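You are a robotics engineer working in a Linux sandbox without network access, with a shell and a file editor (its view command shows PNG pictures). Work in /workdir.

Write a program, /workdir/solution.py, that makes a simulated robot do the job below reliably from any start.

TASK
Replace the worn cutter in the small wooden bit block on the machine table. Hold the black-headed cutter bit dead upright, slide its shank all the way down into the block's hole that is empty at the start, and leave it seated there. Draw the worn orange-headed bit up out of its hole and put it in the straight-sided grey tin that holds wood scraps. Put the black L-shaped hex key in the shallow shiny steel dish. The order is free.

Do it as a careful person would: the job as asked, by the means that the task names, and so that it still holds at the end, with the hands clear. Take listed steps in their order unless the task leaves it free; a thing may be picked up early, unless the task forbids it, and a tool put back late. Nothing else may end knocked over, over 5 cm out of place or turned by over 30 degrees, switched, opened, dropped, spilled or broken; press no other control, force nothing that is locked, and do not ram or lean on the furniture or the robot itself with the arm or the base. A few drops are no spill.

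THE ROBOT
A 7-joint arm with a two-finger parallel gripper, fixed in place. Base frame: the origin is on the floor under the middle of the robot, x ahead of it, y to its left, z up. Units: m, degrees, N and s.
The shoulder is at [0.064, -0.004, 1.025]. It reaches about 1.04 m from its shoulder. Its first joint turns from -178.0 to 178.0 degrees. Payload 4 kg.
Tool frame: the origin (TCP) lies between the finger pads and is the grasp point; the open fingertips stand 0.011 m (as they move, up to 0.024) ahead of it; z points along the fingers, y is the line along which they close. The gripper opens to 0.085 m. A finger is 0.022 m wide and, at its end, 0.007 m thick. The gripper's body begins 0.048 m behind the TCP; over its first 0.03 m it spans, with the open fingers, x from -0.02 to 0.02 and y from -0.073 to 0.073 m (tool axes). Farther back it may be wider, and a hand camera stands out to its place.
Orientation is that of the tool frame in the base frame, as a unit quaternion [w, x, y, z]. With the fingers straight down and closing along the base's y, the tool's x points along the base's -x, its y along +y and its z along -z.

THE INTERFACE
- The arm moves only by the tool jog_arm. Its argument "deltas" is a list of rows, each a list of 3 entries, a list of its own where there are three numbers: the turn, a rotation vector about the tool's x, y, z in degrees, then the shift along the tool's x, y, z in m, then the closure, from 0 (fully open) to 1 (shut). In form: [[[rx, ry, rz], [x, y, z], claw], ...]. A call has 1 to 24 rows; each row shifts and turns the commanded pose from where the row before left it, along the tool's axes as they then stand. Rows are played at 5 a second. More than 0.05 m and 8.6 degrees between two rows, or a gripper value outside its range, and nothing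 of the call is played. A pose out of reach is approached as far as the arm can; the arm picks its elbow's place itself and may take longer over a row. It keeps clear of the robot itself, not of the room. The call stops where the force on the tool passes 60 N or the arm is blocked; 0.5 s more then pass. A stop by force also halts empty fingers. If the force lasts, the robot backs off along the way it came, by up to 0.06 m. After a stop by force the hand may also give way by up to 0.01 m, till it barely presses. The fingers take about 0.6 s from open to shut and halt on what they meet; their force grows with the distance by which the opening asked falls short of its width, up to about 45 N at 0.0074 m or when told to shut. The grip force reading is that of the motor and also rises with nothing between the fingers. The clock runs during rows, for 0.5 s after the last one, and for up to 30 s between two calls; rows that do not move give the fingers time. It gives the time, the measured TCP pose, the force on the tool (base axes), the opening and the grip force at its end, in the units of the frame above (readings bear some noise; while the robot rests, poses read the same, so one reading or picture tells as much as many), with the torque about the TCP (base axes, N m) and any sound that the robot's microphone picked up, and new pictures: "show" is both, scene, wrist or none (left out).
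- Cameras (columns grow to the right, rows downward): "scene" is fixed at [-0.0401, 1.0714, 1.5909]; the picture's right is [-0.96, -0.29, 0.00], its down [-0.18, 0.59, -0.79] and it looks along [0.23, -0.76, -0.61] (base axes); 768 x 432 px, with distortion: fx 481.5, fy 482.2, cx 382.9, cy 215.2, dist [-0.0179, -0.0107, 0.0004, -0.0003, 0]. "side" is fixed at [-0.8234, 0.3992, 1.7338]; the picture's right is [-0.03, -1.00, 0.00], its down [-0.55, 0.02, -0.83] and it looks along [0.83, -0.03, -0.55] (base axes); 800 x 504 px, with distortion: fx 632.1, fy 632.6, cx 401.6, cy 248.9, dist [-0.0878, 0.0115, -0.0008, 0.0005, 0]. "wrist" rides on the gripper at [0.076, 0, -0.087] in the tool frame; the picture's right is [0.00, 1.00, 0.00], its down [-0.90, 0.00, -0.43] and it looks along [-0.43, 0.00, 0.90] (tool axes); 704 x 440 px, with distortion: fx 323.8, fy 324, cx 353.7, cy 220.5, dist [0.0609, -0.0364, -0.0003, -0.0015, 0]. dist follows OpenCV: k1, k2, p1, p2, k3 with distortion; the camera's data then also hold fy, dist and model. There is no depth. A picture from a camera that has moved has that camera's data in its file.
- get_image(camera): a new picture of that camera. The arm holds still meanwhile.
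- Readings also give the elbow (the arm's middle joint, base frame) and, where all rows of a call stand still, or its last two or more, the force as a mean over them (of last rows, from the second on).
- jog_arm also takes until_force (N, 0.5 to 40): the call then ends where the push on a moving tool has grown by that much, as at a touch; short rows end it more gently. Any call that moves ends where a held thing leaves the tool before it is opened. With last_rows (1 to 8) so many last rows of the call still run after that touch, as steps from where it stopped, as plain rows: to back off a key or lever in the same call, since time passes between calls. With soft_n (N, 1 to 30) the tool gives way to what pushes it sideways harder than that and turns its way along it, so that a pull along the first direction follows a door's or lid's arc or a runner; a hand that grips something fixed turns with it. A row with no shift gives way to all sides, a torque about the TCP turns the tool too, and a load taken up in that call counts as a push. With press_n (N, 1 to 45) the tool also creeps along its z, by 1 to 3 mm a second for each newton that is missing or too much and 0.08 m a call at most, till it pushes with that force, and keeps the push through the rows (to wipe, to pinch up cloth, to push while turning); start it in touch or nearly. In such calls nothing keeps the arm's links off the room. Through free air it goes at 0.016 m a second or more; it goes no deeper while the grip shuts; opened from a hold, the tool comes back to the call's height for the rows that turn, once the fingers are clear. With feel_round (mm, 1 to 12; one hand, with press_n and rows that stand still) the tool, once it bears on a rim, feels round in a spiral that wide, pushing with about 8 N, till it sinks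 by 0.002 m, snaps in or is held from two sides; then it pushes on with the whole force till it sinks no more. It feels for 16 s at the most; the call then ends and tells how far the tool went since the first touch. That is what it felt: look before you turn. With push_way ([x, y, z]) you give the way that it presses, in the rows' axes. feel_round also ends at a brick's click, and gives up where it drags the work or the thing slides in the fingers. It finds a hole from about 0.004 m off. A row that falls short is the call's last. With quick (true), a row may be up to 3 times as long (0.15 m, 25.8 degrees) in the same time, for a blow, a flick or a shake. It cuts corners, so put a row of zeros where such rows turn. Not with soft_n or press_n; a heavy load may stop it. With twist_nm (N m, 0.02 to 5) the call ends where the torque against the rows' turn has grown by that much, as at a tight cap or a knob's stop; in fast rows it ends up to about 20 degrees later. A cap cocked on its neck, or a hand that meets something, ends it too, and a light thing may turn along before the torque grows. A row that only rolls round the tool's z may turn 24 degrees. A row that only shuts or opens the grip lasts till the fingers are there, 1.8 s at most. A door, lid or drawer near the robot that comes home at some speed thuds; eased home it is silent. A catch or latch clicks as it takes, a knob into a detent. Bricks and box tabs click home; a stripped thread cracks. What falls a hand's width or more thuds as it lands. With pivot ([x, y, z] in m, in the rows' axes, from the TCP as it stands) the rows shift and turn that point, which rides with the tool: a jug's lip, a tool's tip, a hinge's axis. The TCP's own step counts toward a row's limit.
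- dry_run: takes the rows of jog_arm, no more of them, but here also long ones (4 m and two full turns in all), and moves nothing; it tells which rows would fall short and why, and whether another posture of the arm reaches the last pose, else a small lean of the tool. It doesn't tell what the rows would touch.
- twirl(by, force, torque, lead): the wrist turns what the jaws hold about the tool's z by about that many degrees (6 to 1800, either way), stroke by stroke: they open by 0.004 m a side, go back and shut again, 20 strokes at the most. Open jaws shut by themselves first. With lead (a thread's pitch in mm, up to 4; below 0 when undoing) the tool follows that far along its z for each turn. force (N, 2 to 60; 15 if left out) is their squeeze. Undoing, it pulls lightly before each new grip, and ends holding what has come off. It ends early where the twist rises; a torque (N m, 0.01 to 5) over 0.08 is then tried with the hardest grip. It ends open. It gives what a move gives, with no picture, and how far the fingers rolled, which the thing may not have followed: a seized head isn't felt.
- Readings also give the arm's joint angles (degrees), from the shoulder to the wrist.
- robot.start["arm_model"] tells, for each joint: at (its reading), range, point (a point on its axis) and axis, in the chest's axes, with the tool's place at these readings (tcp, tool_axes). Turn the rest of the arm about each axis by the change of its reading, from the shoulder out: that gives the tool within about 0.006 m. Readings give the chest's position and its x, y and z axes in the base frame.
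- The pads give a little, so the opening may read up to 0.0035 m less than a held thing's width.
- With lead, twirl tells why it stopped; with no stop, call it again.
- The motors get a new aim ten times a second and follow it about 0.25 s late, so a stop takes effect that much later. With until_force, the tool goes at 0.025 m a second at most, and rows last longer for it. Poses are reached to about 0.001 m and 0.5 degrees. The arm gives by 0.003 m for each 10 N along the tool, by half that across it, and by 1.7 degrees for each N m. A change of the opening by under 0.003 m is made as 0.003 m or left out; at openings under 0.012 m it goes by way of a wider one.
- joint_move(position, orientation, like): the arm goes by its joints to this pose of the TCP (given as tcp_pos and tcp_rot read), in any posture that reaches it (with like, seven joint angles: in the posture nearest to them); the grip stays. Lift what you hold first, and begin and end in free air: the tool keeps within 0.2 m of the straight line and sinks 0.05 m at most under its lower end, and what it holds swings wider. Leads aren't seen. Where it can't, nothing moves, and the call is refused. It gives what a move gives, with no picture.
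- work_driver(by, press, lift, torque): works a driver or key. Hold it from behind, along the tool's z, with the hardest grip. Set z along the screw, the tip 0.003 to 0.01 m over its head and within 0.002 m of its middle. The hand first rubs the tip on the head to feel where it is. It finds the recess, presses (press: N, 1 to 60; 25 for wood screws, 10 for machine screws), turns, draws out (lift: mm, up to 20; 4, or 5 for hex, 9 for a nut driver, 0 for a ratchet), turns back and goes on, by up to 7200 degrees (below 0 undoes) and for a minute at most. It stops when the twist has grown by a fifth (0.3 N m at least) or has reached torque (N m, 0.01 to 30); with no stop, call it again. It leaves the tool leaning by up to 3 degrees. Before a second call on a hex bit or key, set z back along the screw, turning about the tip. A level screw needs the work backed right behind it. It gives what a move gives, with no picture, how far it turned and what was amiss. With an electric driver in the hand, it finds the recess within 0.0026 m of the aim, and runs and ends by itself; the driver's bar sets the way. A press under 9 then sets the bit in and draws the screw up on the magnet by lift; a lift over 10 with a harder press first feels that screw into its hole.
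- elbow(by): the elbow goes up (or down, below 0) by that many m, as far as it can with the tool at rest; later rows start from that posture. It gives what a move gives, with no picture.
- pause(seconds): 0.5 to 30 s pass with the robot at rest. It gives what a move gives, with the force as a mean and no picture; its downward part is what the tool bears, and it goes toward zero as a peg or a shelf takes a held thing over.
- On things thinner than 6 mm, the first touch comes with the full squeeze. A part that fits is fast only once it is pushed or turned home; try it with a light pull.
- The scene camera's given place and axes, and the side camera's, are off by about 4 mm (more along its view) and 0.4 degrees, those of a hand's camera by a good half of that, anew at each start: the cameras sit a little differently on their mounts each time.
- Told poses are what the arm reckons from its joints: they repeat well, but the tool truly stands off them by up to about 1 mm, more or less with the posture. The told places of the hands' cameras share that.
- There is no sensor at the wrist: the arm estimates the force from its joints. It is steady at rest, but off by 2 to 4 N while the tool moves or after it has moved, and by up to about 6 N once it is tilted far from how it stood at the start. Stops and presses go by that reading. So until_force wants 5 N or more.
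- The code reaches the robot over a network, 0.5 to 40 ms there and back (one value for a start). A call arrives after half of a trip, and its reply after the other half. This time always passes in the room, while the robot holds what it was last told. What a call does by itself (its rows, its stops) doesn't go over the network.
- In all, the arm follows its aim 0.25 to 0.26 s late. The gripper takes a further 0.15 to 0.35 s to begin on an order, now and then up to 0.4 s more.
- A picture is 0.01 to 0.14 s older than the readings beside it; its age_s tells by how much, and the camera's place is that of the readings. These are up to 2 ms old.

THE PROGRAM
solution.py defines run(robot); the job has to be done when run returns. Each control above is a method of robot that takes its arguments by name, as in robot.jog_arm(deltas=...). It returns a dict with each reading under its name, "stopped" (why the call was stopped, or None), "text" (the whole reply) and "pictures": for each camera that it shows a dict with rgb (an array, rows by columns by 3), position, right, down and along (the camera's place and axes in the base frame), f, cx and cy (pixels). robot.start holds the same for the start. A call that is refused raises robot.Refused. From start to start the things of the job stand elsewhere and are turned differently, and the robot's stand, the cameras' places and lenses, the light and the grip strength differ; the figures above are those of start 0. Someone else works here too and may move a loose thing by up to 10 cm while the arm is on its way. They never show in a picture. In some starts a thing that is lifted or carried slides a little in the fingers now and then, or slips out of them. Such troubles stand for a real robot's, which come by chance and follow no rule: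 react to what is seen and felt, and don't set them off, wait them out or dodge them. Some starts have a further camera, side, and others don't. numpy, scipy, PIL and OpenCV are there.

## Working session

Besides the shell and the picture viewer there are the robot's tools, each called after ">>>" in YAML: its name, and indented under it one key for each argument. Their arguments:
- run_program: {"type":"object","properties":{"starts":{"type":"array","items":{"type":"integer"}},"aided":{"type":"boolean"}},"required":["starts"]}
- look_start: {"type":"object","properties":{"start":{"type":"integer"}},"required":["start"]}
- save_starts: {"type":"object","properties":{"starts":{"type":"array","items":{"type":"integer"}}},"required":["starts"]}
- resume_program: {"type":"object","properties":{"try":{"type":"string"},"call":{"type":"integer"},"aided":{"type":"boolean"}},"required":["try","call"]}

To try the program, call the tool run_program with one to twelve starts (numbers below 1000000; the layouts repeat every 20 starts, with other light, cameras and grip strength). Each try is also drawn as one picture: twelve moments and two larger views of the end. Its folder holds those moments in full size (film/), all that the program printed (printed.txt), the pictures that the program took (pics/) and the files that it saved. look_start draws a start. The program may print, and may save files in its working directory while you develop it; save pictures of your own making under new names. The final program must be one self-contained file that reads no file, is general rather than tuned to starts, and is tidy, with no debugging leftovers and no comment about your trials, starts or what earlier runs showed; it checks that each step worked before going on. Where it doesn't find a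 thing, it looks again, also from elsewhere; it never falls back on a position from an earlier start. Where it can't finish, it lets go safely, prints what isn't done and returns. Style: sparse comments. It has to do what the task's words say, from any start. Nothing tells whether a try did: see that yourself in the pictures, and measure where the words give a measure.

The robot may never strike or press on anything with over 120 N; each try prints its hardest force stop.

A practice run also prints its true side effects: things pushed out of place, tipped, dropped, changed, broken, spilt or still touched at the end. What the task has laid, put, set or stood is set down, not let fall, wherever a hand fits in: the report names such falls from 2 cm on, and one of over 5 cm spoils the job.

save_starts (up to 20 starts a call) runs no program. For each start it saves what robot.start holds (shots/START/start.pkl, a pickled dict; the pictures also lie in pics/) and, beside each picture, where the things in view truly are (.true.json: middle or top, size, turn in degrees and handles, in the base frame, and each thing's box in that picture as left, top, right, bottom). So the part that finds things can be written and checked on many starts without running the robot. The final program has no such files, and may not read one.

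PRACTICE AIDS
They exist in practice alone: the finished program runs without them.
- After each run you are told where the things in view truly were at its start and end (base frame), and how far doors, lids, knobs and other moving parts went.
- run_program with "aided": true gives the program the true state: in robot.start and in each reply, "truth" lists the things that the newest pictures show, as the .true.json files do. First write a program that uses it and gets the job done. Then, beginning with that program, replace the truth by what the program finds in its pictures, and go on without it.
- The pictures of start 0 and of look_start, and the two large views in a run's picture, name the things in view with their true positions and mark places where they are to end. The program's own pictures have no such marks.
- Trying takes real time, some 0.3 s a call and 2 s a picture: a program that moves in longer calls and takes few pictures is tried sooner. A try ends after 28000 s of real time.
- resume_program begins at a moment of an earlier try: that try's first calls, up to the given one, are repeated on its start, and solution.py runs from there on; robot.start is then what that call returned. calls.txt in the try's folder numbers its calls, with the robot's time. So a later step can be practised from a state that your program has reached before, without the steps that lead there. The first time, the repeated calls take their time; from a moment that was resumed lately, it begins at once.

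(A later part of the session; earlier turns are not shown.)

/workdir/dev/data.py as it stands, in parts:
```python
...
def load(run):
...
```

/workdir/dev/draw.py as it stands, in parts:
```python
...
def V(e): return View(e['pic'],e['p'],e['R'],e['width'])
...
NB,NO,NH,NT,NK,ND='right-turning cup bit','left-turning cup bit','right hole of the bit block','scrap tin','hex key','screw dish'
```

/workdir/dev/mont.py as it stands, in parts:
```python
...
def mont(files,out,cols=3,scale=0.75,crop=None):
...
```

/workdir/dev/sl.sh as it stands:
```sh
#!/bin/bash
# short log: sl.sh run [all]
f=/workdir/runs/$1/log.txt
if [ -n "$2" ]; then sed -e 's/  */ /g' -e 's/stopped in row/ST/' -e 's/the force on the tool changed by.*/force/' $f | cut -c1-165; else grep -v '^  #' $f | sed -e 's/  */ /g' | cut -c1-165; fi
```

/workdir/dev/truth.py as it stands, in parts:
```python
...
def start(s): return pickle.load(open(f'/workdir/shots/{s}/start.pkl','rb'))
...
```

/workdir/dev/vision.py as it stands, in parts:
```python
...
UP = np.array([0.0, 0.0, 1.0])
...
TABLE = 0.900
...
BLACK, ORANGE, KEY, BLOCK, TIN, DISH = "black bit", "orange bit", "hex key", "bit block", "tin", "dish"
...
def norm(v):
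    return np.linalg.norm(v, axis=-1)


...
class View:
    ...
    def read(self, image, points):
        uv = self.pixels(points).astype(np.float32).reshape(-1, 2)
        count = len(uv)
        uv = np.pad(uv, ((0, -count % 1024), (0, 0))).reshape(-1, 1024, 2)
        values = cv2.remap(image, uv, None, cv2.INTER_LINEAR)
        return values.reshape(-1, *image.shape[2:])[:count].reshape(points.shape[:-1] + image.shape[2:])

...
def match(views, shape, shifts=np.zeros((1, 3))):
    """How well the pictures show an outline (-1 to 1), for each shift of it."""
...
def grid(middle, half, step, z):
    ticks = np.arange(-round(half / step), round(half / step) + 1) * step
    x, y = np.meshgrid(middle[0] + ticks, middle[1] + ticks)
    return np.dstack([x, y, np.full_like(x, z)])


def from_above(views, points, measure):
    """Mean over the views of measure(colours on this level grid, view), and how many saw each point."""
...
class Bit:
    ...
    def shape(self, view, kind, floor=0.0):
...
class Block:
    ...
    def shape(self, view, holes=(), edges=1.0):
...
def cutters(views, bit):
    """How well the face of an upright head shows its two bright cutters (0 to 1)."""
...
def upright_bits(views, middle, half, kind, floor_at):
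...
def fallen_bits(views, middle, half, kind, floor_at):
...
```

```bash
cd /workdir/dev; cat hooks.py hooks2.py data.py draw.py mont.py; ./sl.sh 010_start9 all | head -150
```

```text
# ======== development hooks
import pickle, time, traceback
LOG = open('log.txt', 'w')
np.set_printoptions(precision=4, suppress=True, linewidth=200)
def say(*a): print(*a, file=LOG, flush=True)
SHOTS, TRUTH, CALLS = [], {}, [0]
class Spy:
    def __init__(s, robot):
        s.r, s.start, s.Refused, s.last = robot, robot.start, robot.Refused, robot.start
        s.seen(robot.start)
    def seen(s, r):
        for t in r.get('truth') or []:
            o = TRUTH.get(t['name'])
            if o and 'centre' in t and not any(w in t['name'] for w in ('scrap block', 'hinge', 'panel')) and np.abs(np.subtract(o['centre'], t['centre'])).max() > .002:
                say('      truth', t['name'], t['centre'], t.get('yaw'), t.get('tilt'))
            TRUTH[t['name']] = t
    def joint_move(s, **k):
        try: return s.jog_arm(call=s.r.joint_move, **k)
        except s.Refused as e:
            say('  refused', e); raise
    def jog_arm(s, call=None, **k):
        CALLS[0] += 1
        r = s.last = (call or s.r.jog_arm)(**k)
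        w, x, y, z = r['tcp_rot']
        say(f"  #{CALLS[0]} t{r['time_s']:.0f} {'J' if call else len(k['deltas'])}{'F' if 'until_force' in k else ''}", np.round(r['tcp_pos'], 4), np.round(angles_of(Rotation.from_quat([x, y, z, w]).as_matrix()), 1), 'w', r['width'], 'j', np.round(r['joint angles']).astype(int), 'F', r['contact_force'], (r['stopped'] or '')[:70], r.get('sound') or '')
        return r
    def get_image(s, **k):
        import sys
        CALLS[0] += 1
        r = s.r.get_image(**k)
        f = sys._getframe(2); names = []
        while f and f.f_code.co_name != 'run':
            names.append(f.f_code.co_name); f = f.f_back
        w, x, y, z = s.last['tcp_rot']
        SHOTS.append(dict(tag='<'.join(names), call=CALLS[0], pic={a: b for a, b in r['pictures'][k['camera']].items() if a != 'rgb'}, truth=r.get('truth'), p=np.array(s.last['tcp_pos']), R=Rotation.from_quat([x, y, z, w]).as_matrix(), width=s.last['width']))
        say(f'  #{CALLS[0]} look[{len(SHOTS) - 1}]', SHOTS[-1]['tag'])
        s.seen(r)
        pickle.dump(SHOTS, open('log.pkl', 'wb'))
        return r

def brief(x):
    if isinstance(x, Bit): return f'Bit{np.round(x.head, 4)} h{bearing(x.axis):.0f} t{x.tilt:.1f} s{x.score:.2f}'
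    if isinstance(x, Block): return f'Block{np.round(x.place, 4)} y{wrap(x.yaw):.1f} s{x.score:.2f}'
    if isinstance(x, Round): return f'Round{np.round(x.place, 4)} s{x.score:.2f}'
    if isinstance(x, Key): return f'Key{np.round(x.place, 4)} y{x.yaw:.0f} s{x.score:.2f}'
    if isinstance(x, (tuple, list)): return '(' + ','.join(brief(y) for y in x[:6]) + ')'
    if isinstance(x, (float, np.ndarray)): return str(np.round(x, 4))
    if isinstance(x, (str, int, bool, np.bool_)) or x is None: return str(x)
    return '.'
def traced(name):
    f = getattr(Job, name)
    def g(self, *a, **k):
        t = time.process_time()
        try: r = f(self, *a, **k)
        except Trouble as e:
            if not hasattr(e, 'told'): say('TROUBLE in', name, e); print('trouble:', str(e)[:70]); e.told = 1
            raise
        say(name, brief(a[:1]) if name != 'choose' else brief(a[1][r].angles), '->', brief(r), f'{time.process_time() - t:.1f}s')
        if name == 'push_in' and not r: print('rim')
        if name == 'measure_bit': say('   in tool', np.round(self.bit.head * 1000, 1), np.round(righting(self.bit.axis), 1), 'tip', np.round(self.bit.tip * 1000, 1))
        return r
    setattr(Job, name, g)
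for _n in 'find confirm choose pick measure_bit aim push_in plan_into set_down put_aside worn_bit_done key_done new_bit_done stow seat_new_bit'.split(): traced(_n)
_run = run
def run(robot):
    _run(Spy(robot))
import pickle,glob,json,cv2,numpy as np,os
def load(run):
    L=pickle.load(open(f'/workdir/runs/{run}/log.pkl','rb'))
    fs=sorted(f for f in glob.glob(f'/workdir/runs/{run}/pics/*.png') if not os.path.basename(f).startswith('000'))
    assert len(fs)==len(L),(len(fs),len(L))
    for e,f in zip(L,fs):
        e['file']=f; e['pic']['rgb']=cv2.imread(f)[:,:,::-1].copy()
        e['T']={}
        for t in e['truth'] or []: e['T'].setdefault(t['name'],t)
    return L
from vision import *
from data import *
def V(e): return View(e['pic'],e['p'],e['R'],e['width'])
def overlay(v,shapes,zoom=1,crop=None,mask=False):
    im=np.clip(v.rgb[:,:,::-1],0,255).astype(np.uint8).copy()
    if mask: im[v.free==0]=im[v.free==0]//2+np.uint8([0,0,60])
    im=cv2.resize(im,None,fx=zoom,fy=zoom,interpolation=cv2.INTER_CUBIC)
    for o in shapes:
        for u,w in zip(v.pixels(o.points),o.weight):
            if w>0: cv2.circle(im,tuple(np.round((u+.5)*zoom-.5).astype(int)),1,(0,255,0),-1)
    if crop is not None:
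        c,h=crop; c=((v.pixels(c)+.5)*zoom).astype(int); im=cv2.copyMakeBorder(im,h+999,h+999,h+999,h+999,0)[c[1]+999:c[1]+999+2*h,c[0]+999:c[0]+999+2*h]
    return im
NB,NO,NH,NT,NK,ND='right-turning cup bit','left-turning cup bit','right hole of the bit block','scrap tin','hex key','screw dish'
import cv2,sys,numpy as np,glob,os
def mont(files,out,cols=3,scale=0.75,crop=None):
    ims=[]
    for f in files:
        im=cv2.imread(f) if isinstance(f,str) else f
        if crop: im=im[crop[1]:crop[3],crop[0]:crop[2]]
        im=cv2.resize(im,None,fx=scale,fy=scale,interpolation=cv2.INTER_CUBIC if scale>1 else cv2.INTER_AREA)
        if isinstance(f,str): cv2.putText(im,os.path.basename(f)[:-4],(4,14),0,.5,(0,255,255),1)
        ims.append(im)
    H=max(i.shape[0] for i in ims); W=max(i.shape[1] for i in ims)
    ims=[cv2.copyMakeBorder(i,0,H-i.shape[0],0,W-i.shape[1],0) for i in ims]
    while len(ims)%cols: ims.append(ims[0]*0)
    cv2.imwrite(out,np.vstack([np.hstack(ims[i:i+cols]) for i in range(0,len(ims),cols)]),[cv2.IMWRITE_JPEG_QUALITY,92])
if __name__=='__main__':
    d=sys.argv[1]; cols=int(sys.argv[2]); sc=float(sys.argv[3])
    fs=[]
    for n in sys.argv[4:]: fs+=sorted(glob.glob(f'{d}/pics/{int(n):03d}_*.png'))
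    mont(fs,'/workdir/dev/m.jpg',cols,sc)
 refused it found no way there; nothing moved
 #2 t4 17 [0.1432 0.3945 1.2201] [69.9 11.8 0. ] w 0.0852 j [ 60 6 -23 70 5 93 -12] F [-1.3, 0.5, 0.4] 
 #3 look[0] look<survey
 #4 t6 J [0.2809 0.3116 1.2201] [47.9 12. -0.1] w 0.0852 j [ 45 2 -12 74 2 92 -8] F [0.4, 2.0, -0.2] 
 #5 look[1] look<survey
 #6 t7 J [0.381 0.1771 1.2201] [25. 11.7 0.1] w 0.0852 j [30 0 1 76 1 93 -4] F [-2.2, 4.3, 1.7] 
 #7 look[2] look<survey
 #8 t10 J [0.4197 0.0002 1.2202] [ 0. 12. 0.1] w 0.0852 j [-10 -1 -10 77 0 92 1] F [-1.1, 2.8, -0.1] 
 #9 look[3] look<survey
 #10 t12 J [ 0.3808 -0.1778 1.2198] [-24.8 11.8 0.1] w 0.0852 j [-24 0 6 76 -1 92 5] F [0.9, 2.8, -0.4] 
 #11 look[4] look<survey
 #12 t14 J [ 0.4924 -0.0866 1.2403] [-11.9 34. 0. ] w 0.0852 j [-15 -6 -4 86 0 66 0] F [0.2, 1.0, -0.1] 
 #13 look[5] look<survey
 #14 t16 J [0.4805 0.1384 1.2402] [19.1 34. -0.3] w 0.0852 j [ 6 -5 -10 85 -2 66 3] F [0.2, 1.1, 0.3] 
 #15 look[6] look<survey
 #16 t18 J [0.3716 0.3345 1.24 ] [50.5 33.9 0.1] w 0.0852 j [ 33 -3 -10 84 -5 66 8] F [0.7, 2.1, -0.3] 
 #17 look[7] look<survey
 #18 t20 J [0.1869 0.4637 1.2397] [81.7 34. 0.2] w 0.0852 j [ 46 1 -25 80 -7 66 12] F [-0.2, 0.8, 0.3] 
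 #19 look[8] look<survey
find (bit block) -> Block[0.1965 0.4696 0.9276] y-44.6 s0.75 0.6s
find (dish) -> Round[0.5103 0.1333 0.932 ] s0.78 1.1s
find (tin) -> Round[0.003 0.6501 0.9678] s0.77 0.9s
find (hex key) -> Key[0.4388 0.3235 0.8991] y202 s0.85 1.4s
find (orange bit) -> Bit[0.1684 0.4964 0.9536] h-179 t0.0 s0.69 1.2s
find (black bit) -> Bit[0.2042 0.3171 0.9473] h-122 t0.0 s0.62 14.9s
 refused it found no way there; nothing moved
 #21 t44 11 [0.0163 0.6372 1.1072] [94.1 3.2 -0.2] w 0.0852 j [ 93 57 -25 3 24 117 -1] F [-1.1, 1.7, 0.8] 
 #22 t44 2 [0.0157 0.6376 1.1064] [94.1 3.2 -0.2] w 0.0852 j [ 93 56 -25 5 24 116 -1] F [-0.5, 2.6, 1.4] 
 #23 t45 2 [0.0145 0.6376 1.1054] [94.1 3.2 -0.2] w 0.0852 j [ 93 56 -25 7 24 115 -2] F [-0.2, 1.9, 0.8] 
 #24 t46 2 [0.0132 0.6376 1.1045] [94.1 2.9 -0.1] w 0.0852 j [ 94 58 -24 3 23 117 -1] F [0.4, 1.2, 1.3] 
TROUBLE in worn_bit_done a pose is out of reach
 refused it found no way there; nothing moved
 #26 t47 2 [0.0134 0.6376 1.1044] [94.1 2.9 -0.1] w 0.0852 j [ 94 58 -24 3 24 117 -1] F [0.3, 1.1, 1.2] 
 #27 t48 2 [0.0125 0.6376 1.1032] [94.1 2.8 -0.1] w 0.0852 j [ 94 58 -24 2 24 118 -1] F [0.8, 0.6, 1.4] 
 #28 t48 2 [0.0125 0.6375 1.1023] [94.1 2.8 -0.1] w 0.0852 j [ 94 58 -24 3 23 117 -1] F [0.9, 1.4, 1.3] 
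 #29 t49 2 [0.0116 0.6379 1.1023] [94.6 2.8 -0.1] w 0.0852 j [ 94 57 -24 4 23 117 -1] F [0.9, 1.8, 0.8] 
TROUBLE in worn_bit_done a pose is out of reach
 refused it found no way there; nothing moved
 #31 t50 2 [0.0116 0.6379 1.1021] [94.6 2.8 -0.1] w 0.0852 j [ 94 57 -24 4 23 117 -1] F [0.9, 1.8, 0.7] 
 #32 t51 2 [0.0108 0.6388 1.1009] [94.6 2.8 -0.1] w 0.0852 j [ 94 57 -24 4 23 117 -1] F [1.2, 1.4, 0.6] 
 #33 t52 2 [0.0109 0.6387 1.1013] [94.6 2.8 -0.1] w 0.0852 j [ 94 57 -24 4 23 117 -1] F [1.2, 1.4, 0.5] 
 #34 t53 2 [0.0097 0.6389 1.1003] [94.6 2.8 -0.1] w 0.0852 j [ 94 57 -24 4 23 116 -1] F [1.7, 1.2, 1.4] 
TROUBLE in worn_bit_done a pose is out of reach
 refused it found no way there; nothing moved
 #36 t54 2 [0.0097 0.6391 1.0992] [94.6 2.8 -0.1] w 0.0852 j [ 94 57 -24 5 23 116 -1] F [-0.1, 1.8, 1.3] 
 #37 t55 2 [0.0089 0.6392 1.0995] [94.6 2.8 -0.1] w 0.0852 j [ 94 58 -23 2 23 117 0] F [0.0, 2.0, 0.7] 
 #38 t56 2 [0.0089 0.6391 1.0994] [94.6 2.8 -0.1] w 0.0852 j [ 94 58 -23 2 23 117 0] F [-0.1, 1.9, 0.7] 
 #39 t57 2 [0.0089 0.6391 1.0994] [94.6 2.8 -0.1] w 0.0852 j [ 94 58 -23 2 23 117 0] F [-0.1, 1.9, 0.8] 
TROUBLE in worn_bit_done a pose is out of reach
 refused it found no way there; nothing moved
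 #41 t58 2 [0.008 0.6387 1.0985] [94.7 2.5 -0.2] w 0.0852 j [ 94 58 -22 2 21 117 0] F [-0.4, 2.2, 0.8] 
 #42 t59 2 [0.008 0.6387 1.0983] [94.7 2.5 -0.2] w 0.0852 j [ 94 58 -22 2 22 117 0] F [-0.3, 2.2, 0.8] 
 #43 t60 2 [0.0078 0.6389 1.0977] [94.7 2.4 -0.1] w 0.0852 j [ 94 58 -22 4 21 117 -1] F [0.5, 2.0, 0.3] 
 #44 t61 2 [0.0078 0.6389 1.0978] [94.7 2.4 -0.1] w 0.0852 j [ 94 58 -22 4 21 117 -1] F [0.6, 1.9, 0.4] 
TROUBLE in worn_bit_done a pose is out of reach
 #45 t64 J [0.197 0.4696 1.1006] [73.7 0.1 0.1] w 0.0852 j [75 24 2 65 -1 90 1] F [-0.9, 3.3, 0.0] 
 #46 look[9] look<locate<new_bit_done<g
find (bit block) -> Block[0.1959 0.4673 0.9263] y-45.0 s0.81 0.1s
new_bit_done () -> False 0.1s
 #47 t66 J [0.2045 0.3161 1.1005] [65.7 0.2 0.1] w 0.0852 j [64 5 -1 92 0 84 0] F [0.4, 2.2, 0.0] 
 #48 look[10] look<locate<pick<g<seat_new_bit<g
find (black bit) -> Bit[0.1735 0.292 0.9164] h-171 t76.2 s0.48 3.1s
choose (8.775,0,0) -> 0 0.0s
 #49 t73 J [0.1734 0.2921 1.0753] [ 8.7 -0.2 0. ] w 0.0852 j [ 66 1 -2 100 0 79 -60] F [1.1, 2.2, 1.3] 
 #50 t75 6 [0.1742 0.2916 0.9657] [8.7 0.2 0.1] w 0.0852 j [ 65 6 -4 116 1 58 -60] F [-0.4, 2.2, 3.4] 
 #51 look[11] look<confirm<g<pick<g<seat_new_bit<g
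TROUBLE in confirm the black bit isn't where it was
 #52 t77 7 [0.1736 0.2924 1.0859] [8.7 0.2 0.2] w 0.0852 j [ 64 0 -4 99 0 81 -60] F [-0.5, 0.5, -0.9] 
 #53 t81 J [0.1953 0.4672 1.0995] [73.7 0. -0.2] w 0.0852 j [74 24 1 66 0 90 0] F [0.1, 1.9, 0.1] 
 #54 look[12] look<locate<new_bit_done<g
find (bit block) -> Block[0.1961 0.4673 0.9262] y-45.0 s0.80 0.1s
new_bit_done () -> False 0.1s
 #55 t83 J [0.1732 0.2922 1.1 ] [68.9 0. -0.2] w 0.0852 j [69 0 0 96 0 83 0] F [-0.7, 2.8, 0.6] 
 #56 look[13] look<locate<pick<g<seat_new_bit<g
find (black bit) -> Bit[0.0383 0.2418 0.9163] h-129 t75.9 s0.61 2.9s
choose (-219.2253,0,0) -> 7 0.0s
 #57 t89 J [0.0371 0.2403 1.0719] [140.8 0.1 0. ] w 0.0852 j [ 81 -9 -12 110 -2 79 49] F [1.5, 1.7, 0.5] 
 #58 t91 6 [0.0369 0.2399 0.982 ] [140.8 -0. 0. ] w 0.0852 j [ 80 -4 -14 123 -1 61 48] F [0.2, 1.5, 1.9] 
 #59 look[14] look<confirm<g<pick<g<seat_new_bit<g
TROUBLE in confirm the black bit isn't where it was
 #60 t92 6 [0.0371 0.24 1.0818] [140.8 -0. 0. ] w 0.0852 j [ 79 -10 -13 108 -2 81 49] F [0.3, 2.6, 0.4] 
 #61 t96 J [0.196 0.4674 1.0996] [74.1 -0.2 -0.1] w 0.0852 j [75 24 2 66 -1 90 1] F [-0.9, -0.1, 0.6] 
 #62 look[15] look<locate<new_bit_done<g
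find (bit block) -> Block[0.196 0.4672 0.9268] y-45.1 s0.80 0.1s
new_bit_done () -> False 0.1s
 #63 t98 J [0.0382 0.2412 1.1001] [94.9 0.1 -0.1] w 0.0852 j [ 81 -10 -11 105 -2 84 3] F [1.1, 3.8, 0.9] 
 #64 look[16] look<locate<pick<g<seat_new_bit<g
find (black bit) -> Bit[0.2042 0.3139 0.9482] h-97 t0.1 s0.70 0.2s
choose (70,0,0) -> 7 0.4s
 #65 t100 J [0.2047 0.3137 1.0714] [69.6 -0.1 0.1] w 0.0852 j [66 5 2 96 0 79 5] F [-0.3, 1.7, -0.4] 
 #66 t102 5 [0.204 0.3141 0.9929] [70.3 -0.1 0.1] w 0.0852 j [ 66 9 0 107 0 64 5] F [0.4, 0.4, 1.9] 
 #67 look[17] look<confirm<g<pick<g<seat_new_bit<g
confirm (black bit) -> Bit[0.2046 0.3138 0.9456] h135 t0.2 s0.47 0.1s
 #68 t103 1 [0.204 0.3141 0.9929] [70.3 -0.1 0.1] w 0.0543 j [ 66 9 0 107 0 64 5] F [0.2, 0.6, 1.7] 
 #69 t104 2 [0.2041 0.3139 0.9921] [70.3 -0.1 0.1] w 0.054 j [ 66 9 0 108 0 64 5] F [0.6, 0.9, 2.0] 
 #70 t106 8F [0.2053 0.3135 0.9619] [70.3 -0.1 0.1] w 0.054 j [ 65 11 0 111 0 58 6] F [0.2, 0.7, 2.2] 
 #71 t108 4F [0.2046 0.3143 0.9551] [70.3 -0.1 0.1] w 0.054 j [ 65 11 0 112 0 57 5] F [0.1, 2.7, 1.1] 
 #72 t109 1 [0.2045 0.3142 0.9559] [69.9 -0. -0.3] w 0.0328 j [ 65 11 0 112 0 57 4] F [-0.5, 1.5, 0.4] 
 #73 t111 6 [0.2044 0.3138 0.9678] [69.9 -0. -0.3] w 0.0328 j [ 65 10 0 111 0 59 4] F [0.1, 2.0, 0.2] 
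pick (black bit) -> None 0.7s
 #74 t113 6 [0.2041 0.314 1.0051] [69.9 -0. -0.3] w 0.0328 j [ 65 8 0 106 0 66 4] F [1.1, 2.6, -2.2] 
 #75 t115 7 [0.2169 0.4204 1.0046] [69.9 -0. -0.3] w 0.0328 j [68 21 -2 88 1 71 0] F [0.9, 0.2, -0.5] 
 #76 t116 2 [0.2182 0.4201 1.0045] [70.5 0.1 -0.3] w 0.0328 j [68 21 -2 88 1 71 0] F [0.4, 0.8, -0.1] 
 #77 look[18] look<aim<g<seat_new_bit<g
 truth right-turning cup bit [0.218, 0.422, 0.976] 68.0 1
measure_bit () -> Bit[0.2184 0.4185 0.9927] h131 t1.2 s0.73 0.3s
 in tool [-1.5 0.6 11.8] [-0.5 -1.4] tip [-1. -0.6 60.5]
find (bit block) -> Block[0.1959 0.4667 0.9268] y-45.1 s0.86 0.1s
 #78 t117 2 [0.219 0.429 1.0032] [70.5 -0.6 -1.5] w 0.0328 j [69 23 -2 86 2 72 -1] F [-0.5, 1.1, -1.0] 
 #79 look[19] look<aim<g<seat_new_bit<g
 truth right-turning cup bit [0.219, 0.43, 0.974] 68.0 1
measure_bit () -> Bit[0.2196 0.4274 0.9916] h-67 t0.2 s0.76 0.3s
 in tool [-1.2 0.8 11.6] [-0.5 -1.4] tip [-0.7 -0.4 60.4]
aim () -> ([0.2196 0.4273 0.9428],[0.2243 0.438 0.9268]) 0.9s
 #80 t119 5 [0.2241 0.4397 0.9915] [70.5 -0.6 -1.5] w 0.0328 j [69 25 -2 85 2 71 -1] F [-0.6, -0.9, 0.5] 
 #81 t120 2 [0.224 0.4396 0.9915] [70.5 -0.2 -1.4] w 0.0328 j [69 25 -2 85 2 70 -1] F [-0.4, -0.4, -0.5] 
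 #82 t120 2 [0.2232 0.4398 0.9906] [70.4 -0.6 -1.5] w 0.0328 j [69 25 -2 85 2 71 -1] F [0.1, 0.3, -1.4] 
 #83 t121 2 [0.224 0.44 0.9912] [70.4 -0.8 -1. ] w 0.0328 j [69 25 -2 85 2 71 -1] F [0.9, 1.3, -0.8] 
 #84 t124 9F [0.2243 0.4401 0.9822] [70.4 -0.8 -1. ] w 0.0328 j [69 26 -2 86 2 70 -1] F [0.5, 2.3, 1.6] 
 #85 t127 14F [0.2238 0.44 0.9619] [70.4 -0.8 -1. ] w 0.0328 j [69 27 -2 88 2 66 -1] F [0.0, 1.9, 2.4] ST 14: force
push_in ([0.2196 0.4273 0.9428]) -> True 0.0s
 #86 t128 1 [0.2238 0.44 0.9619] [70.5 -0.8 -1.1] w 0.0439 j [69 27 -2 88 2 66 -1] F [0.0, 2.4, 2.0] 
 #87 t130 8 [0.2236 0.4404 1.0036] [70.4 -0.8 -1. ] w 0.0439 j [68 24 -3 83 2 73 -1] F [-0.2, 1.3, -1.9] 
seat_new_bit () -> None 1.6s
 #88 t132 6 [0.2233 0.4399 1.0838] [70.4 -0.8 -1. ] w 0.0439 j [68 22 -3 71 2 87 -1] F [1.2, 2.0, -1.1] 
 #89 t133 J [0.1965 0.4666 1.1003] [73.7 0.1 -0.1] w 0.0439 j [75 24 3 66 -1 90 1] F [0.7, 1.1, -1.0] 
 #90 look[20] look<locate<new_bit_done<g
 truth right-turning cup bit [0.224, 0.441, 0.933] 68.0 0
find (bit block) -> Block[0.196 0.4671 0.9265] y-45.0 s0.81 0.1s
new_bit_done () -> True 0.1s
 #91 t136 J [0.5103 0.1328 1.0996] [16.3 -0.1 0.1] w 0.0439 j [20 22 6 70 -2 89 2] F [0.8, 2.3, 1.1] 
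 #92 look[21] look<locate<key_done<g
find (dish) -> Round[0.5096 0.1323 0.9326] s0.72 0.0s
key_done () -> False 0.1s
 #93 t138 J [0.4391 0.324 1.1005] [40.2 -0. -0.1] w 0.0439 j [47 26 12 63 -5 92 4] F [1.6, 0.1, 1.0] 
 #94 look[22] look<locate<pick<g<stow_key
find (hex key) -> Key[0.4382 0.323 0.9023] y202 s0.84 0.1s
choose (381.5858,0,0) -> 1 0.0s
 #95 t140 1 [0.439 0.3239 1.1003] [40.7 -0.1 0. ] w 0.0852 j [47 26 12 63 -5 92 4] F [1.2, -0.2, 0.8] 
 #96 t142 J [0.4536 0.311 1.0781] [21.8 -0.1 -0.1] w 0.0852 j [ 43 26 9 66 -4 88 -13] F [-0.1, 2.1, 1.4] 
 #97 t144 6 [0.4534 0.3124 0.9587] [21.4 0.1 -0. ] w 0.0852 j [ 43 30 8 83 -4 68 -13] F [-0.2, 1.3, 1.0] 
 #98 look[23] look<confirm<g<pick<g<stow_key
 truth hex key [0.428, 0.266, 0.902] 25.0 0
TROUBLE in confirm the hex key isn't where it was
 #99 t146 7 [0.4533 0.3117 1.0888] [21.4 0.1 -0. ] w 0.0852 j [ 42 26 8 64 -3 89 -14] F [0.8, 1.6, -1.4] 
 #100 t147 J [0.5095 0.1316 1.1001] [16.6 0. 0.2] w 0.0852 j [20 21 7 70 -3 89 3] F [0.7, 2.2, 0.7] 
 #101 look[24] look<locate<key_done<g
 truth hex key [0.42, 0.23, 0.902] 25.0 0
find (dish) -> Round[0.5096 0.1325 0.9325] s0.72 0.0s
key_done () -> False 0.2s
```

```bash
cd /workdir/dev; cat ik.py; python3 - <<'E'
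import pickle,numpy as np
np.set_printoptions(precision=4,suppress=True,linewidth=200)
for s in range(20):
    d=pickle.load(open(f'/workdir/shots/{s}/start.pkl','rb'))
    if s==0: print(d.keys()); print(d['arm_model'])
    m=d['arm_model']
    J=m['joints'] if 'joints' in m else None
    print(s,d['chest position'],np.array(d['chest axes'])[0], J[1]['point'] if J else '', d['tcp_pos'])
E
```

```text
from vision import *
S=np.array([.06,0,1.025])
def ik(p,yaw,lean):
    R=attitude(yaw,lean); w=p-.3095*R[:,2]-S; d=norm(w); a=bearing(w)
    c=(d*d-.42**2-.4**2)/(2*.42*.4)
    if abs(c)>1: return None
    j4=np.degrees(np.arccos(c))
    el=np.degrees(np.arctan2(w[2],norm(w[:2])))
    j2=90-el-np.degrees(np.arccos((.42**2+d*d-.4**2)/(2*.42*d)))
    f=pointing(a,180-j2-j4); n=flat(a+90)
    z=R[:,2]; j6=np.degrees(np.arccos(f@z)); b=unit(np.cross(f,z))
    j5=np.degrees(np.arctan2(np.cross(n,b)@f,n@b))
    j7=np.degrees(np.arctan2(np.cross(b,-R[:,1])@-z,b@-R[:,1]))
    return np.array([a,j2,j4,j5,j6,j7,d*100])
if __name__=='__main__':
    np.set_printoptions(precision=0,suppress=True)
    print(ik(np.array([.334,.27,.98]),135,55), ik(np.array([.352,.285,1.05]),105,0))
    for r in (.36,.45,.56):
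        for lean in (76,):
            for h in range(0,181,15): print(r,lean,h,ik(np.array([.06+r,0,.958]),h,lean))
dict_keys(['stopped', 'text', 'time_s', 'tcp_pos', 'tcp_rot', 'contact_force', 'moment', 'width', 'gripper_force', 'joint angles', 'elbow', 'chest position', 'chest axes', 'pictures', 'arm_model'])
{'at': [49.16, 3.06, -1.82, 82.28, 0.13, 94.65, 129.14], 'range': [[-175.0, 175.0], [-126.0, 126.0], [-175.0, 175.0], [2.0, 145.0], [-175.0, 175.0], [-117.0, 117.0], [-175.0, 175.0]], 'point': [[0.06, 0.0, -0.1284], [0.0641, -0.0035, 0.0], [0.0762, 0.0008, 0.2101], [0.0786, 0.0133, 0.4202], [0.2045, 0.1787, 0.4371], [0.2708, 0.2608, 0.4458], [0.2708, 0.2609, 0.2783]], 'axis': [[0.0, 0.0, 1.0], [-0.7566, 0.6539, 0.0], [-0.0349, -0.0404, -0.9986], [-0.7769, 0.6296, 0.0017], [-0.6276, -0.7742, -0.0813], [-0.7768, 0.6298, -0.0005], [-0.0006, 0.0002, 1.0]], 'slides': [False, False, False, False, False, False, False], 'tcp': [0.2709, 0.2609, 0.1363], 'tool_axes': [[-1.0, -0.0019, -0.0006], [-0.0019, 1.0, -0.0002], [0.0006, -0.0002, -1.0]]}
0 [0.0001, -0.0, 1.0248] [1.     0.0004 0.    ]  [0.2708, 0.2609, 1.1612]
1 [0.0001, -0.0, 1.0247] [1.     0.0004 0.    ]  [0.1852, 0.3282, 1.1838]
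2 [0.0, -0.0001, 1.0247] [ 1.     -0.0002  0.    ]  [0.3511, -0.1349, 1.1946]
3 [-0.0001, -0.0, 1.0249] [ 1.     -0.0002  0.    ]  [0.3345, 0.1724, 1.2056]
4 [-0.0001, 0.0, 1.0248] [ 1.     -0.0002  0.    ]  [0.3496, 0.139, 1.1612]
5 [0.0001, -0.0001, 1.0248] [ 1.     -0.0002  0.    ]  [0.2358, 0.2939, 1.1617]
6 [-0.0001, 0.0002, 1.0249] [ 1.     -0.0002  0.    ]  [0.3729, 0.0502, 1.1611]
7 [-0.0001, -0.0001, 1.0249] [1. 0. 0.]  [0.0853, 0.3658, 1.1914]
8 [0.0001, -0.0001, 1.0249] [1.     0.0004 0.    ]  [0.4156, 0.1967, 1.208]
9 [0.0001, 0.0001, 1.0247] [1.     0.0004 0.    ]  [-0.0763, 0.3682, 1.1617]
10 [-0.0, 0.0, 1.0247] [ 1.     -0.0002  0.    ]  [0.3714, 0.255, 1.1844]
11 [0.0001, -0.0, 1.0249] [1.     0.0004 0.    ]  [0.2558, 0.2759, 1.161]
12 [-0.0001, -0.0, 1.0249] [1.     0.0004 0.    ]  [0.3451, 0.3033, 1.1614]
13 [0.0, 0.0001, 1.0247] [1.     0.0004 0.    ]  [0.1129, 0.3582, 1.1612]
14 [0.0001, 0.0, 1.0247] [ 1.     -0.0002  0.    ]  [0.3543, 0.1232, 1.2669]
15 [-0.0, 0.0, 1.0247] [ 1.     -0.0002  0.    ]  [0.375, 0.0275, 1.1612]
16 [0.0, -0.0, 1.0248] [ 1.     -0.0002  0.    ]  [0.3313, 0.1781, 1.1937]
17 [-0.0, -0.0001, 1.0248] [ 1.     -0.0002  0.    ]  [0.3575, -0.1171, 1.1612]
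18 [-0.0, 0.0001, 1.0247] [ 1.     -0.0002  0.    ]  [0.239, 0.2908, 1.1609]
19 [-0.0002, 0.0001, 1.0249] [ 1.     -0.0002  0.    ]  [0.2017, 0.3173, 1.1612]
```

```bash
cd /workdir/dev; python3 - <<'E'
from draw import *
from mont import mont
L=load('010_start9')
mont([L[i]['file'] for i in (10,11,13,16)],'m.jpg',2,1.0)
E
```

```text
(no output)
```

View /workdir/dev/m.jpg

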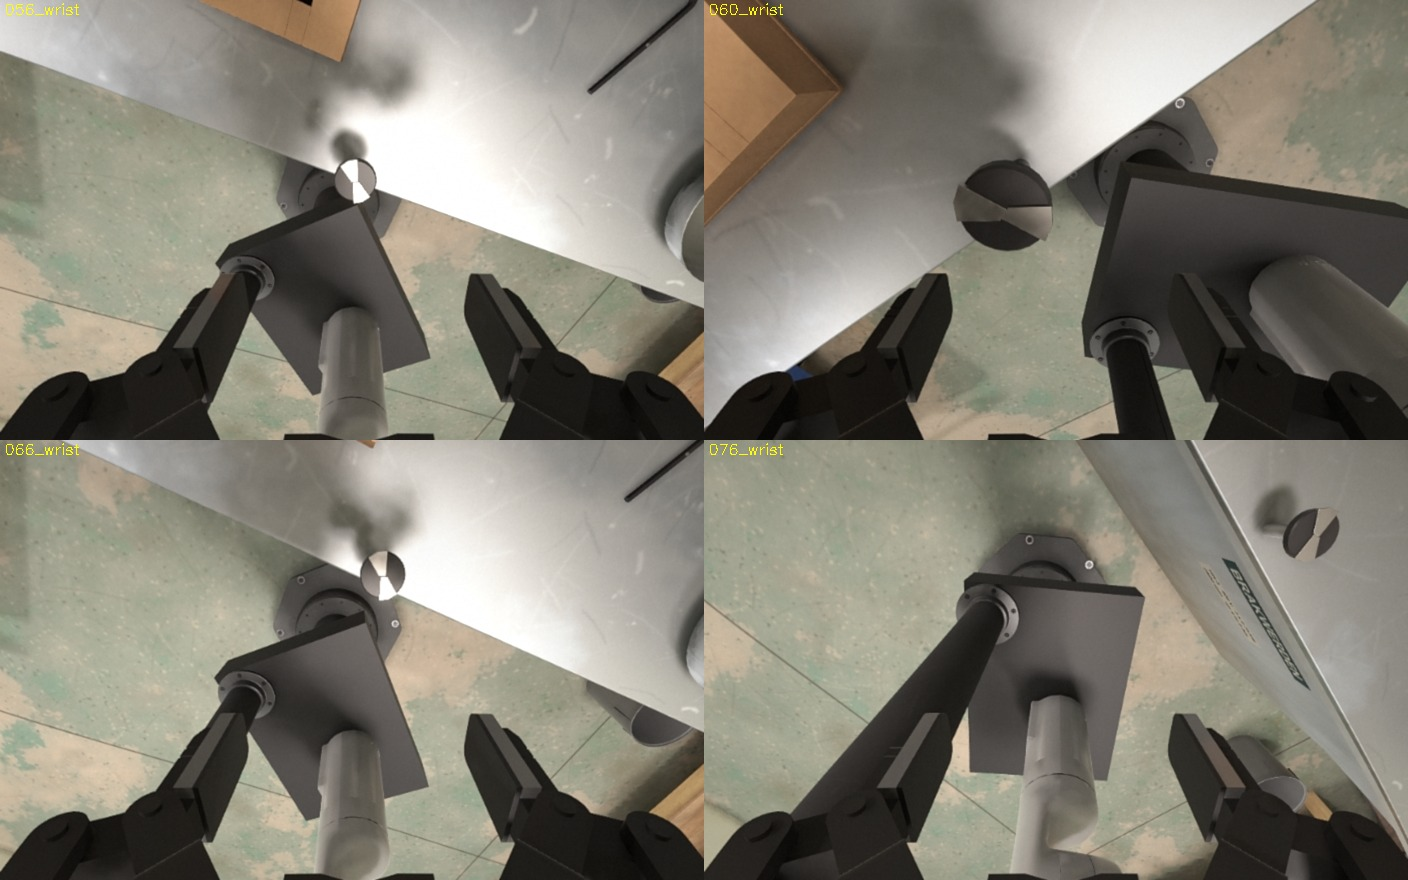

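```bash
cd /workdir/dev; python3 - <<'E'
from draw import *
np.set_printoptions(precision=4,suppress=True,linewidth=200)
L=load('010_start9')
fa=lambda p:(TABLE,TABLE-.005)
for i in (10,11,13,16,17):
    v=V(L[i]); print(i,L[i]['T'].get(NB))
    for b in upright_bits([v],(.204,.317),.17,BLACK,fa): print('  up',b.head,round(b.score,2),round(cutters([v],b),2),round(match([v],lambda v:b.shape(v,BLACK))[0],2))
    r=sorted(fallen_bits([v],(.204,.317),.17,BLACK,fa),key=lambda b:-b.score)
    for b in r[:3]: print('  fa',b.head,round(b.tilt),round(b.score,2))
    for z in (.9488,.9455):
        b=Bit(np.array([.2045,.314,z]),-UP); b=max((Bit(b.head+s,-UP) for s in grid((0,0),.004,.001,0).reshape(-1,3)),key=lambda b:cutters([v],b)); print('  true',b.head,round(cutters([v],b),2),round(match([v],lambda v:b.shape(v,BLACK))[0],2))
E
```

```text
10 {'name': 'right-turning cup bit', 'centre': [0.204, 0.316, 0.927], 'size': [0.033, 0.033, 0.054], 'yaw': 68.0, 'tilt': 0, 'foot_top_z': [0.9, 0.954]}
  up [0.2023 0.3564 0.9488] 0.38 0.53 0.05
  up [0.1992 0.33   0.949 ] 0.42 0.61 -0.03
  up [0.1958 0.2964 0.9488] 0.32 0.51 -0.14
  up [0.2131 0.3072 0.9487] 0.25 0.42 -0.15
  up [0.2138 0.3268 0.9488] 0.34 0.46 0.08
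  up [0.1066 0.1588 0.9488] 0.38 0.5 0.12
  up [0.2433 0.3747 0.9488] 0.32 0.41 0.11
  up [0.0948 0.2583 0.9489] 0.42 0.61 -0.02
  up [0.1157 0.1751 0.9489] 0.33 0.51 -0.08
  up [0.1781 0.3219 0.9489] 0.36 0.47 0.09
  up [0.0987 0.2808 0.9489] 0.42 0.58 0.05
  up [0.1577 0.158  0.9488] 0.4 0.56 0.01
  fa [0.2042 0.3308 0.9165] 77 0.49
  fa [0.1735 0.292  0.9164] 76 0.48
  fa [0.2088 0.2726 0.9165] 113 0.39
  true [0.2045 0.315  0.9488] 0.8 -0.15
  true [0.2045 0.314  0.9455] 0.8 -0.17
11 {'name': 'right-turning cup bit', 'centre': [0.204, 0.316, 0.927], 'size': [0.033, 0.033, 0.054], 'yaw': 68.0, 'tilt': 0, 'foot_top_z': [0.9, 0.954]}
  up [0.2132 0.2999 0.9486] 0.38 0.52 0.03
  up [0.2018 0.3158 0.9463] 0.7 0.68 0.73
  up [0.1154 0.3211 0.9484] 0.28 0.36 0.08
  fa [0.0601 0.2222 0.9162] 76 0.51
  fa [0.0611 0.2228 0.9162] 76 0.48
  fa [0.0608 0.2227 0.9162] 76 0.47
  true [0.2035 0.316  0.9488] 0.68 0.72
  true [0.2015 0.317  0.9455] 0.7 0.77
13 {'name': 'right-turning cup bit', 'centre': [0.204, 0.316, 0.927], 'size': [0.033, 0.033, 0.054], 'yaw': 68.0, 'tilt': 0, 'foot_top_z': [0.9, 0.954]}
  up [0.2115 0.301  0.9488] 0.35 0.53 -0.07
  up [0.1973 0.3275 0.9487] 0.26 0.36 0.0
  up [0.1979 0.3529 0.9488] 0.36 0.45 0.15
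  up [0.1595 0.3059 0.9488] 0.43 0.58 0.08
  up [0.0785 0.2491 0.9486] 0.43 0.63 -0.02
  up [0.0944 0.1526 0.9489] 0.38 0.5 0.07
  up [0.0716 0.2798 0.9487] 0.43 0.56 0.11
  up [0.165  0.3509 0.9488] 0.3 0.4 0.05
  up [0.1497 0.365  0.9488] 0.28 0.41 -0.03
  fa [0.0383 0.2417 0.9163] 76 0.62
  fa [0.0386 0.2415 0.9163] 76 0.53
  fa [0.0387 0.2412 0.9163] 76 0.53
  true [0.2045 0.316  0.9488] 0.71 0.27
  true [0.2045 0.315  0.9455] 0.71 0.23
16 {'name': 'right-turning cup bit', 'centre': [0.204, 0.316, 0.927], 'size': [0.033, 0.033, 0.054], 'yaw': 68.0, 'tilt': 0, 'foot_top_z': [0.9, 0.954]}
  up [0.2039 0.3142 0.9485] 0.7 0.82 0.42
  up [0.1784 0.3215 0.9488] 0.39 0.47 0.18
  up [0.1591 0.3137 0.9489] 0.4 0.56 0.01
  up [0.0546 0.3237 0.9488] 0.33 0.46 0.02
  up [0.2763 0.1543 0.9491] 0.38 0.52 0.05
  up [0.0345 0.1501 0.9488] 0.26 0.45 -0.19
  up [0.1074 0.1666 0.9488] 0.26 0.36 0.03
  up [0.2333 0.2387 0.9489] 0.31 0.39 0.13
  fa [0.0886 0.2594 0.9162] 76 0.45
  fa [0.0909 0.2585 0.9162] 76 0.35
  fa [0.2172 0.314  0.9163] 76 0.35
  true [0.2035 0.314  0.9488] 0.82 0.42
  true [0.2055 0.314  0.9455] 0.81 0.45
17 {'name': 'right-turning cup bit', 'centre': [0.204, 0.316, 0.927], 'size': [0.033, 0.033, 0.054], 'yaw': 68.0, 'tilt': 0, 'foot_top_z': [0.9, 0.954]}
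  up [0.2201 0.3715 0.9492] 0.51 0.64 0.21
  up [0.2431 0.3542 0.9489] 0.41 0.54 0.12
  up [0.1421 0.2246 0.949 ] 0.4 0.56 0.02
  up [0.2015 0.3338 0.9485] 0.42 0.56 0.12
  up [0.2047 0.314  0.946 ] 0.64 0.72 0.46
  up [0.193  0.3532 0.9488] 0.29 0.41 0.0
  up [0.2114 0.2998 0.9491] 0.32 0.43 0.05
  fa [0.1305 0.3108 0.9167] 114 0.36
  fa [0.1315 0.3131 0.9162] 76 0.35
  fa [0.2102 0.2975 0.9161] 75 0.35
  true [0.2055 0.317  0.9488] 0.72 0.28
  true [0.2045 0.314  0.9455] 0.72 0.46
```

```bash
cd /workdir/dev; python3 - <<'E'
from draw import *
from mont import mont
np.set_printoptions(precision=2,suppress=True,linewidth=200)
L=load('010_start9')
step=.002
window = grid((0, 0), 0.014, step, 0)
ring = ((norm(window) > 0.004) & (norm(window) < 0.0145)).astype(np.float32); ring /= ring.sum()
angle = 2 * np.arctan2(window[..., 1], window[..., 0]).astype(np.float32)
def bow_tie(colours, view):
    grey = colours[..., 2]
    variance = cv2.filter2D(grey * grey, -1, ring) - cv2.filter2D(grey, -1, ring) ** 2
    waves = np.array([cv2.filter2D(grey, -1, ring * wave(angle)) for wave in (np.cos, np.sin)])
    return waves / np.sqrt(np.abs(variance) + 0.005)
v=V(L[10])
p=grid((.204,.316),.06,step,.955)
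s=np.hypot(*from_above([v],p,bow_tie)[0])
print(s[23:38,23:38])
q=grid((.204,.316),.04,.0004,.955)
mont([np.clip(v.read(v.rgb,q)[:,:,::-1],0,255).astype(np.uint8)],'m.jpg',1,2)
E
```

```text
[[0.25 0.27 0.27 0.26 0.25 0.22 0.2  0.15 0.06 0.05 0.17 0.27 0.32 0.31 0.26]
 [0.2  0.19 0.17 0.15 0.14 0.15 0.15 0.12 0.05 0.09 0.22 0.33 0.38 0.37 0.31]
 [0.15 0.12 0.08 0.05 0.07 0.11 0.13 0.12 0.06 0.11 0.24 0.35 0.41 0.39 0.33]
 [0.1  0.07 0.02 0.04 0.08 0.12 0.15 0.15 0.09 0.1  0.23 0.34 0.41 0.39 0.33]
 [0.1  0.07 0.06 0.09 0.12 0.16 0.19 0.21 0.17 0.1  0.17 0.29 0.37 0.37 0.3 ]
 [0.12 0.1  0.09 0.1  0.13 0.18 0.25 0.3  0.29 0.16 0.08 0.22 0.31 0.33 0.27]
 [0.14 0.11 0.09 0.1  0.13 0.2  0.28 0.37 0.39 0.24 0.03 0.16 0.27 0.3  0.24]
 [0.15 0.11 0.09 0.09 0.12 0.2  0.29 0.4  0.41 0.28 0.09 0.13 0.25 0.28 0.22]
 [0.14 0.11 0.09 0.1  0.13 0.2  0.28 0.37 0.37 0.26 0.08 0.14 0.26 0.28 0.22]
 [0.11 0.1  0.1  0.11 0.13 0.19 0.25 0.29 0.28 0.16 0.03 0.18 0.29 0.32 0.25]
 [0.07 0.09 0.11 0.12 0.14 0.17 0.2  0.23 0.2  0.07 0.08 0.22 0.32 0.36 0.28]
 [0.03 0.09 0.14 0.17 0.19 0.21 0.22 0.22 0.15 0.02 0.14 0.27 0.36 0.39 0.31]
 [0.03 0.11 0.18 0.23 0.28 0.3  0.3  0.25 0.14 0.07 0.18 0.31 0.4  0.39 0.32]
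 [0.06 0.13 0.22 0.3  0.37 0.41 0.37 0.29 0.17 0.1  0.21 0.33 0.4  0.38 0.31]
 [0.08 0.16 0.27 0.37 0.44 0.46 0.42 0.33 0.17 0.08 0.21 0.32 0.37 0.34 0.27]]
```

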